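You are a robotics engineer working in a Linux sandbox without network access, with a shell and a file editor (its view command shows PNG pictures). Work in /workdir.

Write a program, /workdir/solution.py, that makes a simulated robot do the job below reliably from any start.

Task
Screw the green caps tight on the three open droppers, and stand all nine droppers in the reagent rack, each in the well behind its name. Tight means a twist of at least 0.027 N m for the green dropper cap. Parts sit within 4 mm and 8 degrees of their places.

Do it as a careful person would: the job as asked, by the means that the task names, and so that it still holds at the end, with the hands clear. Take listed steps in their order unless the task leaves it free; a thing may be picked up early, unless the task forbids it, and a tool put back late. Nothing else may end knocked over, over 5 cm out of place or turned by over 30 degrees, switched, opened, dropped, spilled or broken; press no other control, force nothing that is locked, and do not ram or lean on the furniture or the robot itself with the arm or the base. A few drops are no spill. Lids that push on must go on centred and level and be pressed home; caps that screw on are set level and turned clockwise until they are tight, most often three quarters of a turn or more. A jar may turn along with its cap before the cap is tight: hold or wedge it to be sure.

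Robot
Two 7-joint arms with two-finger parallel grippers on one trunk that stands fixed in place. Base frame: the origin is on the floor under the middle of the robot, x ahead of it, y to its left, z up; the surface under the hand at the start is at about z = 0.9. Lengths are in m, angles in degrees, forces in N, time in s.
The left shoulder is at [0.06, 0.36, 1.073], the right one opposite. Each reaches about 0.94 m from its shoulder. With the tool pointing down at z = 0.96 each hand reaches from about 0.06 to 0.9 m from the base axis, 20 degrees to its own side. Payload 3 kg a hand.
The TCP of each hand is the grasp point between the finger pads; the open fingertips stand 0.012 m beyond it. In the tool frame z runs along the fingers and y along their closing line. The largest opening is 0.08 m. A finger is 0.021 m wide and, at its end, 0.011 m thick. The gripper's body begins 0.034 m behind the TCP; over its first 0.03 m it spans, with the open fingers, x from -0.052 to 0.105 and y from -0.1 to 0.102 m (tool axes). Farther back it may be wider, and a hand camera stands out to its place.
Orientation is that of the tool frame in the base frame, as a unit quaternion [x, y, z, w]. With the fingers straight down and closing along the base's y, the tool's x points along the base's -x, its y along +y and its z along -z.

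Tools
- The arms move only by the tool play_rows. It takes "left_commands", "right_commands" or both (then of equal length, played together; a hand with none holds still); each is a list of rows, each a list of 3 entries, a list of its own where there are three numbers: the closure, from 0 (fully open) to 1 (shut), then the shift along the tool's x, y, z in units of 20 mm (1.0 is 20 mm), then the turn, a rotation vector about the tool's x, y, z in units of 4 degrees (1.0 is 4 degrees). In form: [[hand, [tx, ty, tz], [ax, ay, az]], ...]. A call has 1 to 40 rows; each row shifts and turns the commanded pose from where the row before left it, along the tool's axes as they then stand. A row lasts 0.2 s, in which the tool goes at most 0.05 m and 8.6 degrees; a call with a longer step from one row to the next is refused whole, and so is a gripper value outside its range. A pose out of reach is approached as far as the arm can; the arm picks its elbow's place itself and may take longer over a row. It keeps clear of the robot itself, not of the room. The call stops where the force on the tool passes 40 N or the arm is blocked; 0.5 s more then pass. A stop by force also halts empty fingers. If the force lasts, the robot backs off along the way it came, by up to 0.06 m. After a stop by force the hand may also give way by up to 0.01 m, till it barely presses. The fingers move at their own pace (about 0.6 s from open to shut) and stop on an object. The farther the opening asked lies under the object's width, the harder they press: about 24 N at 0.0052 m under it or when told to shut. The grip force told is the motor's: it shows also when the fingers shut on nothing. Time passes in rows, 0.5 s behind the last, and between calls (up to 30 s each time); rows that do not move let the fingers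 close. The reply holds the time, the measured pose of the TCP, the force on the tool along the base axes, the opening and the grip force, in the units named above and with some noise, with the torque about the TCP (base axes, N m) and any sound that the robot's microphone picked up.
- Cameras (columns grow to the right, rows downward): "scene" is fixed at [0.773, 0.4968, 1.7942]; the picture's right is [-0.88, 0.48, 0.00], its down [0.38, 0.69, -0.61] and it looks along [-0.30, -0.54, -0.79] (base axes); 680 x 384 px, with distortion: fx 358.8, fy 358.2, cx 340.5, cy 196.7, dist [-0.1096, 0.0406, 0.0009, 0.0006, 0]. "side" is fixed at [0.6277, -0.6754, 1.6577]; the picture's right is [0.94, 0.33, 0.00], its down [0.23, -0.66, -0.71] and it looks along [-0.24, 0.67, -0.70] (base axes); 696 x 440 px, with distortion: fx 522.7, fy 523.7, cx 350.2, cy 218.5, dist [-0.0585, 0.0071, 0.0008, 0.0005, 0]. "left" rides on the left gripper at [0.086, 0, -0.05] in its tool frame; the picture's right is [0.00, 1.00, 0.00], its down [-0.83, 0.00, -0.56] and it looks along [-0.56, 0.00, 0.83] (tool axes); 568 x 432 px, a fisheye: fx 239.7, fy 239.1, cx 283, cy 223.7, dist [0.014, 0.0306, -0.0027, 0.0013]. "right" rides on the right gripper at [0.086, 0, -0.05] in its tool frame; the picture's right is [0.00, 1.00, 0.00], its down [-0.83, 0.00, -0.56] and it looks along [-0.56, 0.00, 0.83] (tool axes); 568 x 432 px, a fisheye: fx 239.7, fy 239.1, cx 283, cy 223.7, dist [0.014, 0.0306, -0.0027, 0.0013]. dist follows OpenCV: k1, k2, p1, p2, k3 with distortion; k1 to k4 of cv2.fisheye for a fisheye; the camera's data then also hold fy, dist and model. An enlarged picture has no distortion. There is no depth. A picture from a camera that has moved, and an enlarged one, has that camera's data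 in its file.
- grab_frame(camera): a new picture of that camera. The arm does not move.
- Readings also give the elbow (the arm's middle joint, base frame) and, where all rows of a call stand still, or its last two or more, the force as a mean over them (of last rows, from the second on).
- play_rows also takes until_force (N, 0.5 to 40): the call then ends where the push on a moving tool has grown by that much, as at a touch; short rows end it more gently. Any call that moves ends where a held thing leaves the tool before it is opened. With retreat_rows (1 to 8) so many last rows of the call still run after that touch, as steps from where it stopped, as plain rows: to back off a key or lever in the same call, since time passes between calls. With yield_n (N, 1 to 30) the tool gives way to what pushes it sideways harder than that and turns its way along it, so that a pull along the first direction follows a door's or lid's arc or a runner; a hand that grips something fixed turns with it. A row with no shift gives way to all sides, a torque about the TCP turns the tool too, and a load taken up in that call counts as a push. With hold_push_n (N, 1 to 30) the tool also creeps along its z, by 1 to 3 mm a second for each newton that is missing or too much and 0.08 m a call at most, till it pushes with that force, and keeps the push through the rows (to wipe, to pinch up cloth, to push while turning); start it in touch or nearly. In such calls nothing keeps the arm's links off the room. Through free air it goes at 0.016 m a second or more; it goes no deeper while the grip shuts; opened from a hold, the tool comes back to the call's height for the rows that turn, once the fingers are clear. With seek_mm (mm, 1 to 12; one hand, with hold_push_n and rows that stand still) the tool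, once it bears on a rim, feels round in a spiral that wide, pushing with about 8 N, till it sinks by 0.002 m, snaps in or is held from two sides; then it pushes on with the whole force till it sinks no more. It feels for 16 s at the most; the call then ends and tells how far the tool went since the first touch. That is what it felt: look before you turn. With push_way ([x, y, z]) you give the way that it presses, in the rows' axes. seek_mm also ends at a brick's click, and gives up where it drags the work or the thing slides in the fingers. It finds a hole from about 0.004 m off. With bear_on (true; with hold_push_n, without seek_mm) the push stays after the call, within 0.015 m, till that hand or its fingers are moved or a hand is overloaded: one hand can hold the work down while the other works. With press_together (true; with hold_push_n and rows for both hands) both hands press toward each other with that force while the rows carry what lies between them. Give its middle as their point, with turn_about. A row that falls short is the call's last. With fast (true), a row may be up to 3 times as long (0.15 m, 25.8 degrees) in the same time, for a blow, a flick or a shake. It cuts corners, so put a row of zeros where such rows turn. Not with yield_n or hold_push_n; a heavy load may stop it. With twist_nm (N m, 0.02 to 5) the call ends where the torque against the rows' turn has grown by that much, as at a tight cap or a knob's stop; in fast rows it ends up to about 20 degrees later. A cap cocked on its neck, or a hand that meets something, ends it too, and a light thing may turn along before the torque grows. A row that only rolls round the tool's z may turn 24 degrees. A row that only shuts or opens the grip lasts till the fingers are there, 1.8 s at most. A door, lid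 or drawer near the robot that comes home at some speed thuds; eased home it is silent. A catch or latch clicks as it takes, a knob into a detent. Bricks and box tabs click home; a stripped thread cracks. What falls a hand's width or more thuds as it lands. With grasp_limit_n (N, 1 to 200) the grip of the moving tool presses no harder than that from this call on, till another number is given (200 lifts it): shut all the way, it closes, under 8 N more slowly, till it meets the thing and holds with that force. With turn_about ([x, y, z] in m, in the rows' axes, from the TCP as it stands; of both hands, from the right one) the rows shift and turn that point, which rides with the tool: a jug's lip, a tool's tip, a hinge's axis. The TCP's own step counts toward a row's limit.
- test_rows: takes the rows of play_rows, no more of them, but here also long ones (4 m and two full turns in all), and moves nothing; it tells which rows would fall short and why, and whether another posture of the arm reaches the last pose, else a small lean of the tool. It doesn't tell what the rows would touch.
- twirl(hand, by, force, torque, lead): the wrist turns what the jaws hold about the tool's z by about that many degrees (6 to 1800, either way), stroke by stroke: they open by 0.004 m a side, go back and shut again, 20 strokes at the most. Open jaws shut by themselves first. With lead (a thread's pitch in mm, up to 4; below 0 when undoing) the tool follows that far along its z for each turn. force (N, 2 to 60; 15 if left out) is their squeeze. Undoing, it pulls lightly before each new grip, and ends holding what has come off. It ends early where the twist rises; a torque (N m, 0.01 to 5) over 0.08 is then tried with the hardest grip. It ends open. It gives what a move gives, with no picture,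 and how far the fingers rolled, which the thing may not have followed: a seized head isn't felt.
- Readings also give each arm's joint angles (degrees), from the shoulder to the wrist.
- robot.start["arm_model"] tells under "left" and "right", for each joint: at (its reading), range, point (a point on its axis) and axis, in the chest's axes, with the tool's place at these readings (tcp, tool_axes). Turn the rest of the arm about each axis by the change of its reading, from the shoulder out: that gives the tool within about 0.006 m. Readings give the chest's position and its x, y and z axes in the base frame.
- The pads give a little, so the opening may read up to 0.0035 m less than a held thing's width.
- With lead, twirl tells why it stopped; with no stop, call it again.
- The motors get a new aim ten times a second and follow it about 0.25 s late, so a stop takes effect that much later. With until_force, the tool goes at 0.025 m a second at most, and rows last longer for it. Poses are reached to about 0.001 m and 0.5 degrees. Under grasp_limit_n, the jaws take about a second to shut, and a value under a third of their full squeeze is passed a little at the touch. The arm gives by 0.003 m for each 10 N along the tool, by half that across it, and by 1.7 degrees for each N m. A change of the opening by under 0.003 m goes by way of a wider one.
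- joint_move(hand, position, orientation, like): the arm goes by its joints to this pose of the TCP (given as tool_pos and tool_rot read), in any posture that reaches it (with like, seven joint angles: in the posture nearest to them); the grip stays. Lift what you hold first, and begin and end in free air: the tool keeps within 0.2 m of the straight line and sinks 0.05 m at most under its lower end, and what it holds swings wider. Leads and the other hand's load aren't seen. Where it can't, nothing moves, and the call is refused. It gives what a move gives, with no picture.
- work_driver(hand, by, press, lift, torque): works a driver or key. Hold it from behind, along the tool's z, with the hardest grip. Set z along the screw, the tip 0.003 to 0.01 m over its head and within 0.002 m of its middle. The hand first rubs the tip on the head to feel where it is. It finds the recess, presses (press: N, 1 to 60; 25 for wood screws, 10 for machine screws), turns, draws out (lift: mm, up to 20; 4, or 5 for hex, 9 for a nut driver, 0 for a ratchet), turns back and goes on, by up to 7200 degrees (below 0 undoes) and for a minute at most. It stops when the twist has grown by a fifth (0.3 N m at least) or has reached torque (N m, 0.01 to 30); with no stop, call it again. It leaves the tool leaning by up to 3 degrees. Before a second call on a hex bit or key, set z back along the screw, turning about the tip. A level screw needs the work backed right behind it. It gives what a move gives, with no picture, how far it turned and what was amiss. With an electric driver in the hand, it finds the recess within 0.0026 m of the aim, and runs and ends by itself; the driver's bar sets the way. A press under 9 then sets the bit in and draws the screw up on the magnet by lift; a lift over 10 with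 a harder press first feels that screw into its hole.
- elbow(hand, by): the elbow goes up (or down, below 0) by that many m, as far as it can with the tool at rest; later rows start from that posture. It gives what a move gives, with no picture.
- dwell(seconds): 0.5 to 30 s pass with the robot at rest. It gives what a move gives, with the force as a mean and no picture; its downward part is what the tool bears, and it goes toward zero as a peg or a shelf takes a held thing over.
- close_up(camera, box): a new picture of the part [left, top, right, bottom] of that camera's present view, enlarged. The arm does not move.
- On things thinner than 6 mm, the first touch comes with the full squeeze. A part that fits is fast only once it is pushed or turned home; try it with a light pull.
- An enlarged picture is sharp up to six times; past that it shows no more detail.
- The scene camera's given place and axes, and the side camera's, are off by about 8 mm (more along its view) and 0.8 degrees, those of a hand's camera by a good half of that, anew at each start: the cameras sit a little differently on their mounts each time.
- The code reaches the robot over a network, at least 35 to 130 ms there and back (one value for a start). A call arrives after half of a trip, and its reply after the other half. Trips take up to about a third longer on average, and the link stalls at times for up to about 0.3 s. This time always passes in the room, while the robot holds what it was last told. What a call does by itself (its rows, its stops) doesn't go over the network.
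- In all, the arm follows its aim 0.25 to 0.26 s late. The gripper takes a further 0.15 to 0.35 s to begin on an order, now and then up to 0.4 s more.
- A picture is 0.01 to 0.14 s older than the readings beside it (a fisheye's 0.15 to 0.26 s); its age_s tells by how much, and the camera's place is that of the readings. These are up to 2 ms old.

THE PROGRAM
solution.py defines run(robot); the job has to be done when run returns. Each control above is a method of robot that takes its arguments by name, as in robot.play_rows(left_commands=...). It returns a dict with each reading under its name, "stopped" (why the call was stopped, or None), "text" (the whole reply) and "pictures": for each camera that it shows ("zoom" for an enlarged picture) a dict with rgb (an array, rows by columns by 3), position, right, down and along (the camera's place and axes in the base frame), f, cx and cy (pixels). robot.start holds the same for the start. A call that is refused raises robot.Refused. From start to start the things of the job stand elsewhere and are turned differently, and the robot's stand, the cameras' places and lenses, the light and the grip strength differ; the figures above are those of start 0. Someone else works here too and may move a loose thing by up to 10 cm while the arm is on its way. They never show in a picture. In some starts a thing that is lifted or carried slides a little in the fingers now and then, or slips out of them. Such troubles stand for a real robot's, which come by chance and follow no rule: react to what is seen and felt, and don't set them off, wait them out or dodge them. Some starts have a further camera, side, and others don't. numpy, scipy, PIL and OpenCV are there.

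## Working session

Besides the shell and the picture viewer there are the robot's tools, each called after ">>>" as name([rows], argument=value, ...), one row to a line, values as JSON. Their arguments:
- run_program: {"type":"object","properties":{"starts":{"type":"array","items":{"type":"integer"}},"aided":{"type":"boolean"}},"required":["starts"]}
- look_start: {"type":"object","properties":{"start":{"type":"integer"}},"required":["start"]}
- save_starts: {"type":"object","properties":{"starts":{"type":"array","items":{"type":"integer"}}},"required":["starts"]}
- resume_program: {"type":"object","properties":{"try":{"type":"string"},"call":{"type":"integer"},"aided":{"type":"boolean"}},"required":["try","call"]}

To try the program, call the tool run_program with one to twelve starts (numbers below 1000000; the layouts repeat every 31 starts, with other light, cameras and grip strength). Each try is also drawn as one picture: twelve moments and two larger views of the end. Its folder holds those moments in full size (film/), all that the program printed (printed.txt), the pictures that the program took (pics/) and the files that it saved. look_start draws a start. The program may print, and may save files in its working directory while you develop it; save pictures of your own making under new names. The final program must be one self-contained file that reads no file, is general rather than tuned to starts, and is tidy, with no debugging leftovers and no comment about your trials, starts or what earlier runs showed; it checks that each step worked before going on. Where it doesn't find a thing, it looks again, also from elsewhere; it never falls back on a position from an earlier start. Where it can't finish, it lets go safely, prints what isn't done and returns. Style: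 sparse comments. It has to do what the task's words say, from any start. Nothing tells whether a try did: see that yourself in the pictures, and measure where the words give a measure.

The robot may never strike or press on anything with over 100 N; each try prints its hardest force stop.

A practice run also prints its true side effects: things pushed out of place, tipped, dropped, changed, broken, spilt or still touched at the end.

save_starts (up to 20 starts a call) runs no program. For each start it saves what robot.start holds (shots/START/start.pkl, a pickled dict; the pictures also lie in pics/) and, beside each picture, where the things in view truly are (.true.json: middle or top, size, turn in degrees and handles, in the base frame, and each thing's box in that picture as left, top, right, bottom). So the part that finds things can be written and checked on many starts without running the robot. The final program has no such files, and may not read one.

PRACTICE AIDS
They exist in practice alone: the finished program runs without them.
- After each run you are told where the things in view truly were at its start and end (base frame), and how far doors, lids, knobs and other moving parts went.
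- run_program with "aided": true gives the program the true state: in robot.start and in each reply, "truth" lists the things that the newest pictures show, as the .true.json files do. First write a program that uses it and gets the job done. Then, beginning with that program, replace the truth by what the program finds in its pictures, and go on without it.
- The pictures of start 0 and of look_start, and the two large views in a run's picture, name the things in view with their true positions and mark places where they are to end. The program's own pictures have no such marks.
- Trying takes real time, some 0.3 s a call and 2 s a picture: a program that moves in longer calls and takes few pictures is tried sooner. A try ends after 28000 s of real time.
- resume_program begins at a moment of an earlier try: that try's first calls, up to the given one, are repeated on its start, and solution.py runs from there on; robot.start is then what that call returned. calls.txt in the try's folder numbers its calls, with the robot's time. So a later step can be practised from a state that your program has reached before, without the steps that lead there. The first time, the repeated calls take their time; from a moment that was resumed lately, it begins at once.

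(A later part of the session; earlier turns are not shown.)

>>> run_program(starts=[26,1,13,22,3,5,7,8], aided=true)

```text
start 26: the program ran to its end; ended at 1422 s after 822 calls; force stops 0; side effects: dropper dpd buffer cap was dropped, not set down; picture: runs/024_start26/film.png
truly, at the start (base frame, m): thiosulfate dropper middle [0.651, 0.25, 0.941], turned -45.0 degrees; alkalinity dye dropper middle [0.662, 0.195, 0.941], turned 174.0 degrees; acid titrant dropper middle [0.64, 0.1, 0.941], turned -85.0 degrees; dpd buffer dropper middle [0.517, -0.158, 0.94], turned 23.0 degrees; dpd dye dropper middle [0.611, -0.16, 0.94], turned -117.0 degrees; phenol red dropper middle [0.66, -0.015, 0.94], turned -85.0 degrees; calcium buffer dropper middle [0.768, -0.022, 0.94], turned -119.0 degrees; calcium dye dropper middle [0.792, -0.24, 0.94], turned 100.0 degrees; edta titrant dropper middle [0.773, -0.134, 0.94], turned -105.0 degrees; green dropper cap middle [0.627, 0.353, 0.913], turned -56.0 degrees; green dropper cap middle [0.818, 0.08, 0.913], turned -20.0 degrees; green dropper cap middle [0.848, 0.022, 0.913], turned -117.0 degrees; yellow dropper cap middle [0.611, -0.16, 0.971], turned -117.0 degrees; yellow dropper cap middle [0.517, -0.158, 0.971], turned 23.0 degrees; photometer vial middle [0.54, -0.27, 0.936], turned -90.0 degrees; photometer lid middle [0.751, -0.36, 0.991], turned to 0.0 degrees (shut 0.0, open 88.0)
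truly, at the end (base frame, m): thiosulfate dropper middle [0.41, -0.145, 0.947], turned -93.0 degrees; alkalinity dye dropper middle [0.41, -0.202, 0.947], turned -61.0 degrees; acid titrant dropper middle [0.411, -0.26, 0.947], turned 146.0 degrees; dpd buffer dropper middle [0.465, -0.154, 0.913], turned 14.0 degrees; dpd dye dropper middle [0.41, -0.373, 0.947], turned -87.0 degrees; phenol red dropper middle [0.349, -0.175, 0.947], turned -24.0 degrees; calcium buffer dropper middle [0.347, -0.232, 0.947], turned -90.0 degrees; calcium dye dropper middle [0.347, -0.288, 0.947], turned 108.0 degrees; edta titrant dropper middle [0.348, -0.345, 0.947], turned -105.0 degrees; green dropper cap middle [0.411, -0.26, 0.979], turned -58.0 degrees; green dropper cap middle [0.41, -0.145, 0.979], turned -8.0 degrees; green dropper cap middle [0.41, -0.202, 0.979], turned -29.0 degrees; yellow dropper cap middle [0.41, -0.373, 0.978], turned -87.0 degrees; blue dropper cap middle [0.348, -0.345, 0.978], turned -105.0 degrees; sample cup middle [0.53, 0.6, 0.939], turned -90.0 degrees; blue dropper cap middle [0.347, -0.288, 0.978], turned 108.0 degrees
truly, parts that move: photometer lid turns from 0 (shut) to 88 (open) degrees: 0 at the start, 0 to 0 on the way, 0 at the end; zero button slides from 0 (shut) to 3 (open) mm: -0 at the start, -0 to -0 on the way, -0 at the end; power button slides from 0 (shut) to 3 (open) mm: -0 at the start, -0 to -0 on the way, -0 at the end; read button slides from 0 (shut) to 3 (open) mm: -0 at the start, -0 to -0 on the way, -0 at the end
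1422 Not in the rack: DPD BUFFER | real 2459 cpu 320

start 1: the program ran to its end; ended at 920 s after 514 calls; force stops 0; side effects: none; picture: runs/024_start1/film.png
truly, at the start (base frame, m): thiosulfate dropper middle [0.737, 0.179, 0.94], turned -64.0 degrees; alkalinity dye dropper middle [0.729, 0.087, 0.94], turned -94.0 degrees; acid titrant dropper middle [0.613, 0.007, 0.94], turned -112.0 degrees; dpd buffer dropper middle [0.534, -0.166, 0.94], turned -88.0 degrees; dpd dye dropper middle [0.587, -0.214, 0.94], turned -96.0 degrees; phenol red dropper middle [0.584, -0.06, 0.94], turned -9.0 degrees; calcium buffer dropper middle [0.663, -0.048, 0.94], turned -80.0 degrees; calcium dye dropper middle [0.727, -0.051, 0.94], turned 71.0 degrees; edta titrant dropper middle [0.706, -0.171, 0.94], turned -78.0 degrees; green dropper cap middle [0.728, 0.276, 0.913], turned -109.0 degrees; green dropper cap middle [0.832, 0.129, 0.913], turned -103.0 degrees; green dropper cap middle [0.676, 0.0, 0.913], turned 80.0 degrees; yellow dropper cap middle [0.587, -0.214, 0.971], turned -96.0 degrees; yellow dropper cap middle [0.534, -0.166, 0.971], turned -88.0 degrees; photometer vial middle [0.54, -0.27, 0.936], turned -90.0 degrees; photometer vial middle [0.53, -0.34, 0.936], turned -90.0 degrees
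truly, at the end (base frame, m): thiosulfate dropper middle [0.41, -0.146, 0.947], turned -92.0 degrees; alkalinity dye dropper middle [0.409, -0.203, 0.947], turned -49.0 degrees; acid titrant dropper middle [0.411, -0.259, 0.947], turned 162.0 degrees; dpd buffer dropper middle [0.41, -0.318, 0.947], turned -58.0 degrees; dpd dye dropper middle [0.409, -0.374, 0.947], turned -51.0 degrees; phenol red dropper middle [0.347, -0.175, 0.947], turned -39.0 degrees; calcium buffer dropper middle [0.348, -0.232, 0.947], turned -20.0 degrees; calcium dye dropper middle [0.347, -0.29, 0.947], turned 94.0 degrees; edta titrant dropper middle [0.347, -0.346, 0.947], turned -93.0 degrees; green dropper cap middle [0.411, -0.259, 0.979], turned -137.0 degrees; green dropper cap middle [0.409, -0.203, 0.979], turned -46.0 degrees; green dropper cap middle [0.41, -0.146, 0.979], turned -29.0 degrees; yellow dropper cap middle [0.409, -0.374, 0.978], turned -51.0 degrees; blue dropper cap middle [0.347, -0.346, 0.978], turned -93.0 degrees; sample cup middle [0.53, 0.6, 0.939], turned -90.0 degrees; yellow dropper cap middle [0.41, -0.318, 0.978], turned -58.0 degrees
truly, parts that move: zero button slides from 0 (shut) to 3 (open) mm: -0 at the start, -0 to -0 on the way, -0 at the end; power button slides from 0 (shut) to 3 (open) mm: -0 at the start, -0 to -0 on the way, -0 at the end; photometer lid turns from 0 (shut) to 88 (open) degrees: 0 at the start, 0 to 0 on the way, 0 at the end; read button slides from 0 (shut) to 3 (open) mm: -0 at the start, -0 to -0 on the way, -0 at the end
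920 The three green caps are tight, and all nine droppers stand in their wells. | real 1569 cpu 107

start 13: the program ran to its end; ended at 2232 s after 1322 calls; force stops 0; side effects: none; picture: runs/024_start13/film.png
truly, at the start (base frame, m): thiosulfate dropper middle [0.786, 0.178, 0.94], turned -86.0 degrees; alkalinity dye dropper middle [0.701, 0.229, 0.941], turned -82.0 degrees; acid titrant dropper middle [0.691, 0.132, 0.941], turned 132.0 degrees; dpd buffer dropper middle [0.677, 0.034, 0.94], turned -49.0 degrees; dpd dye dropper middle [0.686, -0.133, 0.94], turned -51.0 degrees; phenol red dropper middle [0.618, -0.073, 0.94], turned -76.0 degrees; calcium buffer dropper middle [0.766, 0.008, 0.94], turned -83.0 degrees; calcium dye dropper middle [0.772, -0.041, 0.94], turned 53.0 degrees; edta titrant dropper middle [0.802, -0.182, 0.94], turned 171.0 degrees; green dropper cap middle [0.854, 0.268, 0.913], turned -66.0 degrees; green dropper cap middle [0.839, 0.174, 0.913], turned 108.0 degrees; green dropper cap middle [0.831, 0.101, 0.913], turned -80.0 degrees; red dropper cap middle [0.618, -0.073, 0.971], turned -76.0 degrees; yellow dropper cap middle [0.686, -0.133, 0.971], turned -51.0 degrees; photometer vial middle [0.59, -0.22, 0.936], turned -90.0 degrees; paper towel middle [0.645, 0.23, 0.9]
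truly, at the end (base frame, m): thiosulfate dropper middle [0.541, 0.069, 0.913], turned -73.0 degrees; alkalinity dye dropper middle [0.459, -0.153, 0.947], turned -43.0 degrees; acid titrant dropper middle [0.459, -0.21, 0.947], turned -85.0 degrees; dpd buffer dropper middle [0.46, -0.267, 0.947], turned -49.0 degrees; dpd dye dropper middle [0.459, -0.324, 0.947], turned -59.0 degrees; phenol red dropper middle [0.397, -0.125, 0.947], turned -166.0 degrees; calcium buffer dropper middle [0.397, -0.182, 0.947], turned -16.0 degrees; calcium dye dropper middle [0.397, -0.239, 0.947], turned -30.0 degrees; edta titrant dropper middle [0.397, -0.295, 0.947], turned 178.0 degrees; green dropper cap middle [0.459, -0.21, 0.979], turned 92.0 degrees; green dropper cap middle [0.839, 0.174, 0.913], turned 108.0 degrees; green dropper cap middle [0.459, -0.153, 0.979], turned 128.0 degrees; spare paper towel middle [0.39, -0.68, 0.9]; yellow dropper cap middle [0.459, -0.324, 0.978], turned -59.0 degrees; blue dropper cap middle [0.397, -0.295, 0.978], turned 178.0 degrees; sample cup middle [0.58, 0.65, 0.939], turned -90.0 degrees
truly, parts that move: power button slides from 0 (shut) to 3 (open) mm: -0 at the start, -0 to -0 on the way, -0 at the end; zero button slides from 0 (shut) to 3 (open) mm: -0 at the start, -0 to -0 on the way, -0 at the end; read button slides from 0 (shut) to 3 (open) mm: -0 at the start, -0 to -0 on the way, -0 at the end; photometer lid turns from 0 (shut) to 88 (open) degrees: 0 at the start, 0 to 0 on the way, 0 at the end
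2232 Not in the rack: THIOSULFATE | real 3555 cpu 528

start 22: the program ran to its end; ended at 1221 s after 698 calls; force stops 0; side effects: none; picture: runs/024_start22/film.png
truly, at the start (base frame, m): thiosulfate dropper middle [0.69, 0.21, 0.941], turned -102.0 degrees; alkalinity dye dropper middle [0.702, 0.13, 0.941], turned -70.0 degrees; acid titrant dropper middle [0.69, 0.048, 0.941], turned -95.0 degrees; dpd buffer dropper middle [0.705, -0.143, 0.94], turned -152.0 degrees; dpd dye dropper middle [0.589, -0.253, 0.94], turned -67.0 degrees; phenol red dropper middle [0.725, -0.059, 0.94], turned 180.0 degrees; calcium buffer dropper middle [0.714, -0.21, 0.94], turned -82.0 degrees; calcium dye dropper middle [0.772, -0.093, 0.94], turned -70.0 degrees; edta titrant dropper middle [0.828, -0.163, 0.94], turned -86.0 degrees; green dropper cap middle [0.787, 0.142, 0.913], turned -120.0 degrees; green dropper cap middle [0.858, 0.071, 0.913], turned -126.0 degrees; green dropper cap middle [0.832, -0.055, 0.913], turned -77.0 degrees; yellow dropper cap middle [0.589, -0.253, 0.971], turned -67.0 degrees; photometer vial middle [0.59, -0.32, 0.936], turned -90.0 degrees; photometer vial middle [0.58, -0.39, 0.936], turned -90.0 degrees; reagent rack middle [0.418, -0.31, 0.915], turned -90.0 degrees
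truly, at the end (base frame, m): thiosulfate dropper middle [0.459, -0.196, 0.947], turned 135.0 degrees; alkalinity dye dropper middle [0.46, -0.253, 0.947], turned 93.0 degrees; acid titrant dropper middle [0.46, -0.31, 0.947], turned -114.0 degrees; dpd buffer dropper middle [0.46, -0.367, 0.947], turned 126.0 degrees; dpd dye dropper middle [0.46, -0.424, 0.947], turned -112.0 degrees; phenol red dropper middle [0.398, -0.225, 0.947], turned 120.0 degrees; calcium buffer dropper middle [0.398, -0.281, 0.947], turned -7.0 degrees; calcium dye dropper middle [0.397, -0.339, 0.947], turned -85.0 degrees; edta titrant dropper middle [0.398, -0.395, 0.947], turned -170.0 degrees; green dropper cap middle [0.46, -0.31, 0.978], turned 33.0 degrees; green dropper cap middle [0.459, -0.196, 0.979], turned -143.0 degrees; green dropper cap middle [0.46, -0.253, 0.979], turned 54.0 degrees; yellow dropper cap middle [0.46, -0.424, 0.978], turned -112.0 degrees; blue dropper cap middle [0.398, -0.395, 0.978], turned -170.0 degrees; yellow dropper cap middle [0.46, -0.367, 0.978], turned 126.0 degrees; blue dropper cap middle [0.397, -0.339, 0.978], turned -85.0 degrees
truly, parts that move: zero button slides from 0 (shut) to 3 (open) mm: -0 at the start, -0 to -0 on the way, -0 at the end; photometer lid turns from 0 (shut) to 88 (open) degrees: 0 at the start, 0 to 0 on the way, 0 at the end; power button slides from 0 (shut) to 3 (open) mm: -0 at the start, -0 to -0 on the way, -0 at the end
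1221 The three green caps are tight, and all nine droppers stand in their wells. | real 2043 cpu 179

start 3: the program ran to its end; ended at 1115 s after 635 calls; force stops 0; side effects: none; picture: runs/024_start3/film.png
truly, at the start (base frame, m): thiosulfate dropper middle [0.64, 0.26, 0.941], turned -102.0 degrees; alkalinity dye dropper middle [0.667, 0.185, 0.941], turned -103.0 degrees; acid titrant dropper middle [0.64, 0.1, 0.941], turned -85.0 degrees; dpd buffer dropper middle [0.553, -0.215, 0.94], turned -94.0 degrees; dpd dye dropper middle [0.613, -0.074, 0.94], turned -74.0 degrees; phenol red dropper middle [0.64, 0.016, 0.94], turned -51.0 degrees; calcium buffer dropper middle [0.676, -0.09, 0.94], turned -106.0 degrees; calcium dye dropper middle [0.694, -0.156, 0.94], turned -76.0 degrees; edta titrant dropper middle [0.756, -0.208, 0.94], turned -82.0 degrees; green dropper cap middle [0.772, 0.228, 0.913], turned 77.0 degrees; green dropper cap middle [0.758, 0.148, 0.913], turned -94.0 degrees; green dropper cap middle [0.765, 0.003, 0.913], turned -64.0 degrees; yellow dropper cap middle [0.553, -0.215, 0.971], turned -94.0 degrees; photometer lid middle [0.751, -0.36, 0.991], turned to 0.0 degrees (shut 0.0, open 88.0); blue dropper cap middle [0.694, -0.156, 0.971], turned -76.0 degrees; blue dropper cap middle [0.756, -0.208, 0.971], turned -82.0 degrees
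truly, at the end (base frame, m): thiosulfate dropper middle [0.409, -0.146, 0.947], turned 116.0 degrees; alkalinity dye dropper middle [0.409, -0.203, 0.947], turned 4.0 degrees; acid titrant dropper middle [0.409, -0.26, 0.947], turned -87.0 degrees; dpd buffer dropper middle [0.409, -0.316, 0.947], turned 10.0 degrees; dpd dye dropper middle [0.409, -0.373, 0.947], turned -142.0 degrees; phenol red dropper middle [0.347, -0.174, 0.947], turned -44.0 degrees; calcium buffer dropper middle [0.348, -0.232, 0.947], turned -39.0 degrees; calcium dye dropper middle [0.347, -0.289, 0.947], turned -136.0 degrees; edta titrant dropper middle [0.347, -0.345, 0.947], turned 38.0 degrees; green dropper cap middle [0.409, -0.146, 0.979], turned -44.0 degrees; green dropper cap middle [0.409, -0.26, 0.979], turned -13.0 degrees; green dropper cap middle [0.409, -0.203, 0.979], turned 11.0 degrees; yellow dropper cap middle [0.409, -0.373, 0.978], turned -142.0 degrees; blue dropper cap middle [0.347, -0.345, 0.978], turned 38.0 degrees; sample cup middle [0.53, 0.6, 0.939], turned -90.0 degrees; yellow dropper cap middle [0.409, -0.316, 0.978], turned 10.0 degrees
truly, parts that move: photometer lid turns from 0 (shut) to 88 (open) degrees: 0 at the start, 0 to 0 on the way, 0 at the end; zero button slides from 0 (shut) to 3 (open) mm: -0 at the start, -0 to -0 on the way, -0 at the end; power button slides from 0 (shut) to 3 (open) mm: -0 at the start, -0 to -0 on the way, -0 at the end; read button slides from 0 (shut) to 3 (open) mm: -0 at the start, -0 to -0 on the way, -0 at the end
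1115 The three green caps are tight, and all nine droppers stand in their wells. | real 1927 cpu 154

start 5: the program ran to its end; ended at 1473 s after 814 calls; force stops 0; side effects: dropper dpd indicator cap was dropped, not set down; picture: runs/024_start5/film.png
truly, at the start (base frame, m): thiosulfate dropper middle [0.525, 0.346, 0.94], turned -80.0 degrees; alkalinity dye dropper middle [0.668, 0.177, 0.941], turned 2.0 degrees; acid titrant dropper middle [0.641, 0.099, 0.941], turned -83.0 degrees; dpd buffer dropper middle [0.664, -0.067, 0.94], turned 3.0 degrees; dpd dye dropper middle [0.569, -0.221, 0.94], turned -125.0 degrees; phenol red dropper middle [0.659, 0.0, 0.94], turned -114.0 degrees; calcium buffer dropper middle [0.779, -0.043, 0.94], turned -73.0 degrees; calcium dye dropper middle [0.633, -0.202, 0.94], turned -120.0 degrees; edta titrant dropper middle [0.649, -0.256, 0.94], turned -169.0 degrees; green dropper cap middle [0.828, 0.191, 0.913], turned 144.0 degrees; green dropper cap middle [0.78, 0.13, 0.913], turned -91.0 degrees; green dropper cap middle [0.761, 0.018, 0.913], turned -59.0 degrees; yellow dropper cap middle [0.569, -0.221, 0.971], turned -125.0 degrees; blue dropper cap middle [0.633, -0.202, 0.971], turned -120.0 degrees; blue dropper cap middle [0.649, -0.256, 0.971], turned -169.0 degrees; photometer vial middle [0.54, -0.27, 0.936], turned -90.0 degrees
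truly, at the end (base frame, m): thiosulfate dropper middle [0.409, -0.146, 0.947], turned -140.0 degrees; alkalinity dye dropper middle [0.41, -0.202, 0.947], turned -50.0 degrees; acid titrant dropper middle [0.409, -0.261, 0.947], turned -96.0 degrees; dpd buffer dropper middle [0.409, -0.318, 0.947], turned -5.0 degrees; dpd dye dropper middle [0.609, -0.324, 0.913], turned -148.0 degrees; phenol red dropper middle [0.347, -0.174, 0.947], turned 171.0 degrees; calcium buffer dropper middle [0.348, -0.232, 0.947], turned 167.0 degrees; calcium dye dropper middle [0.347, -0.288, 0.947], turned -37.0 degrees; edta titrant dropper middle [0.348, -0.346, 0.947], turned -33.0 degrees; green dropper cap middle [0.409, -0.261, 0.979], turned 157.0 degrees; green dropper cap middle [0.409, -0.146, 0.979], turned -17.0 degrees; green dropper cap middle [0.41, -0.202, 0.979], turned -84.0 degrees; blue dropper cap middle [0.348, -0.346, 0.978], turned -33.0 degrees; sample cup middle [0.53, 0.6, 0.939], turned -90.0 degrees; yellow dropper cap middle [0.409, -0.318, 0.978], turned -5.0 degrees; blue dropper cap middle [0.347, -0.288, 0.978], turned -37.0 degrees
truly, parts that move: zero button slides from 0 (shut) to 3 (open) mm: -0 at the start, -0 to -0 on the way, -0 at the end; power button slides from 0 (shut) to 3 (open) mm: -0 at the start, -0 to -0 on the way, -0 at the end; photometer lid turns from 0 (shut) to 88 (open) degrees: 0 at the start, 0 to 0 on the way, -0 at the end; top left test bench drawer slides from 0 (shut) to 655 (open) mm: 0 at the start, 0 to 0 on the way, 0 at the end; read button slides from 0 (shut) to 3 (open) mm: -0 at the start, -0 to -0 on the way, -0 at the end
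1473 Not in the rack: DPD DYE | real 2517 cpu 307

start 7: the program ran to its end; ended at 1270 s after 730 calls; force stops 0; side effects: none; picture: runs/024_start7/film.png
truly, at the start (base frame, m): thiosulfate dropper middle [0.64, 0.26, 0.941], turned -102.0 degrees; alkalinity dye dropper middle [0.647, 0.176, 0.941], turned -90.0 degrees; acid titrant dropper middle [0.649, 0.086, 0.941], turned 34.0 degrees; dpd buffer dropper middle [0.628, -0.015, 0.94], turned -92.0 degrees; dpd dye dropper middle [0.591, -0.227, 0.94], turned 98.0 degrees; phenol red dropper middle [0.586, -0.13, 0.94], turned -39.0 degrees; calcium buffer dropper middle [0.683, -0.017, 0.94], turned -92.0 degrees; calcium dye dropper middle [0.655, -0.119, 0.94], turned -63.0 degrees; edta titrant dropper middle [0.678, -0.232, 0.94], turned 40.0 degrees; green dropper cap middle [0.813, 0.189, 0.913], turned -94.0 degrees; green dropper cap middle [0.737, 0.037, 0.913], turned -84.0 degrees; green dropper cap middle [0.763, 0.108, 0.913], turned -77.0 degrees; blue dropper cap middle [0.678, -0.232, 0.971], turned 40.0 degrees; yellow dropper cap middle [0.591, -0.227, 0.971], turned 98.0 degrees; photometer lid middle [0.751, -0.36, 0.991], turned to 0.0 degrees (shut 0.0, open 88.0); zero button middle [0.68, -0.402, 0.966], slid to -0.0 (shut 0.0, open 0.003)
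truly, at the end (base frame, m): thiosulfate dropper middle [0.409, -0.145, 0.947], turned -154.0 degrees; alkalinity dye dropper middle [0.41, -0.203, 0.947], turned -53.0 degrees; acid titrant dropper middle [0.409, -0.26, 0.947], turned -84.0 degrees; dpd buffer dropper middle [0.41, -0.317, 0.947], turned -130.0 degrees; dpd dye dropper middle [0.41, -0.375, 0.947], turned -32.0 degrees; phenol red dropper middle [0.347, -0.175, 0.947], turned -32.0 degrees; calcium buffer dropper middle [0.348, -0.231, 0.947], turned -107.0 degrees; calcium dye dropper middle [0.348, -0.288, 0.947], turned -85.0 degrees; edta titrant dropper middle [0.348, -0.345, 0.947], turned -58.0 degrees; green dropper cap middle [0.41, -0.203, 0.979], turned -13.0 degrees; green dropper cap middle [0.409, -0.145, 0.979], turned 79.0 degrees; green dropper cap middle [0.409, -0.26, 0.979], turned -125.0 degrees; yellow dropper cap middle [0.41, -0.375, 0.978], turned -32.0 degrees; blue dropper cap middle [0.348, -0.345, 0.978], turned -58.0 degrees; sample cup middle [0.53, 0.6, 0.939], turned -90.0 degrees; yellow dropper cap middle [0.41, -0.317, 0.978], turned -130.0 degrees
truly, parts that move: photometer lid turns from 0 (shut) to 88 (open) degrees: 0 at the start, 0 to 0 on the way, 0 at the end; zero button slides from 0 (shut) to 3 (open) mm: -0 at the start, -0 to -0 on the way, -0 at the end; power button slides from 0 (shut) to 3 (open) mm: -0 at the start, -0 to -0 on the way, -0 at the end; read button slides from 0 (shut) to 3 (open) mm: -0 at the start, -0 to -0 on the way, -0 at the end
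1270 The three green caps are tight, and all nine droppers stand in their wells. | real 2101 cpu 180

start 8: the program ran to its end; ended at 1073 s after 624 calls; force stops 0; side effects: dropper phenol red cap was dropped, not set down; picture: runs/024_start8/film.png
truly, at the start (base frame, m): thiosulfate dropper middle [0.64, 0.16, 0.941], turned -102.0 degrees; alkalinity dye dropper middle [0.654, 0.074, 0.941], turned 40.0 degrees; acid titrant dropper middle [0.648, 0.018, 0.941], turned 79.0 degrees; dpd buffer dropper middle [0.609, -0.127, 0.94], turned -114.0 degrees; dpd dye dropper middle [0.56, -0.283, 0.94], turned -106.0 degrees; phenol red dropper middle [0.569, -0.218, 0.94], turned -151.0 degrees; calcium buffer dropper middle [0.674, -0.116, 0.94], turned -122.0 degrees; calcium dye dropper middle [0.655, -0.235, 0.94], turned -104.0 degrees; edta titrant dropper middle [0.688, -0.332, 0.94], turned -126.0 degrees; green dropper cap middle [0.742, 0.198, 0.913], turned 147.0 degrees; green dropper cap middle [0.752, -0.062, 0.913], turned -101.0 degrees; green dropper cap middle [0.785, -0.11, 0.913], turned -123.0 degrees; yellow dropper cap middle [0.56, -0.283, 0.971], turned -106.0 degrees; red dropper cap middle [0.569, -0.218, 0.971], turned -151.0 degrees; blue dropper cap middle [0.655, -0.235, 0.971], turned -104.0 degrees; blue dropper cap middle [0.688, -0.332, 0.971], turned -126.0 degrees
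truly, at the end (base frame, m): thiosulfate dropper middle [0.409, -0.247, 0.947], turned -87.0 degrees; alkalinity dye dropper middle [0.41, -0.303, 0.947], turned -50.0 degrees; acid titrant dropper middle [0.409, -0.361, 0.947], turned -99.0 degrees; dpd buffer dropper middle [0.41, -0.417, 0.947], turned -77.0 degrees; dpd dye dropper middle [0.409, -0.474, 0.947], turned -52.0 degrees; phenol red dropper middle [0.348, -0.275, 0.947], turned 115.0 degrees; calcium buffer dropper middle [0.347, -0.332, 0.947], turned -39.0 degrees; calcium dye dropper middle [0.347, -0.389, 0.947], turned -89.0 degrees; edta titrant dropper middle [0.348, -0.446, 0.947], turned 92.0 degrees; green dropper cap middle [0.409, -0.247, 0.979], turned -132.0 degrees; green dropper cap middle [0.409, -0.361, 0.979], turned -66.0 degrees; green dropper cap middle [0.41, -0.303, 0.979], turned -5.0 degrees; yellow dropper cap middle [0.409, -0.474, 0.978], turned -52.0 degrees; blue dropper cap middle [0.348, -0.446, 0.978], turned 92.0 degrees; yellow dropper cap middle [0.41, -0.417, 0.978], turned -77.0 degrees; blue dropper cap middle [0.347, -0.389, 0.978], turned -89.0 degrees
truly, parts that move: photometer lid turns from 0 (shut) to 88 (open) degrees: 0 at the start, 0 to 0 on the way, 0 at the end; zero button slides from 0 (shut) to 3 (open) mm: -0 at the start, -0 to -0 on the way, -0 at the end
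1073 The three green caps are tight, and all nine droppers stand in their wells. | real 1847 cpu 148
```

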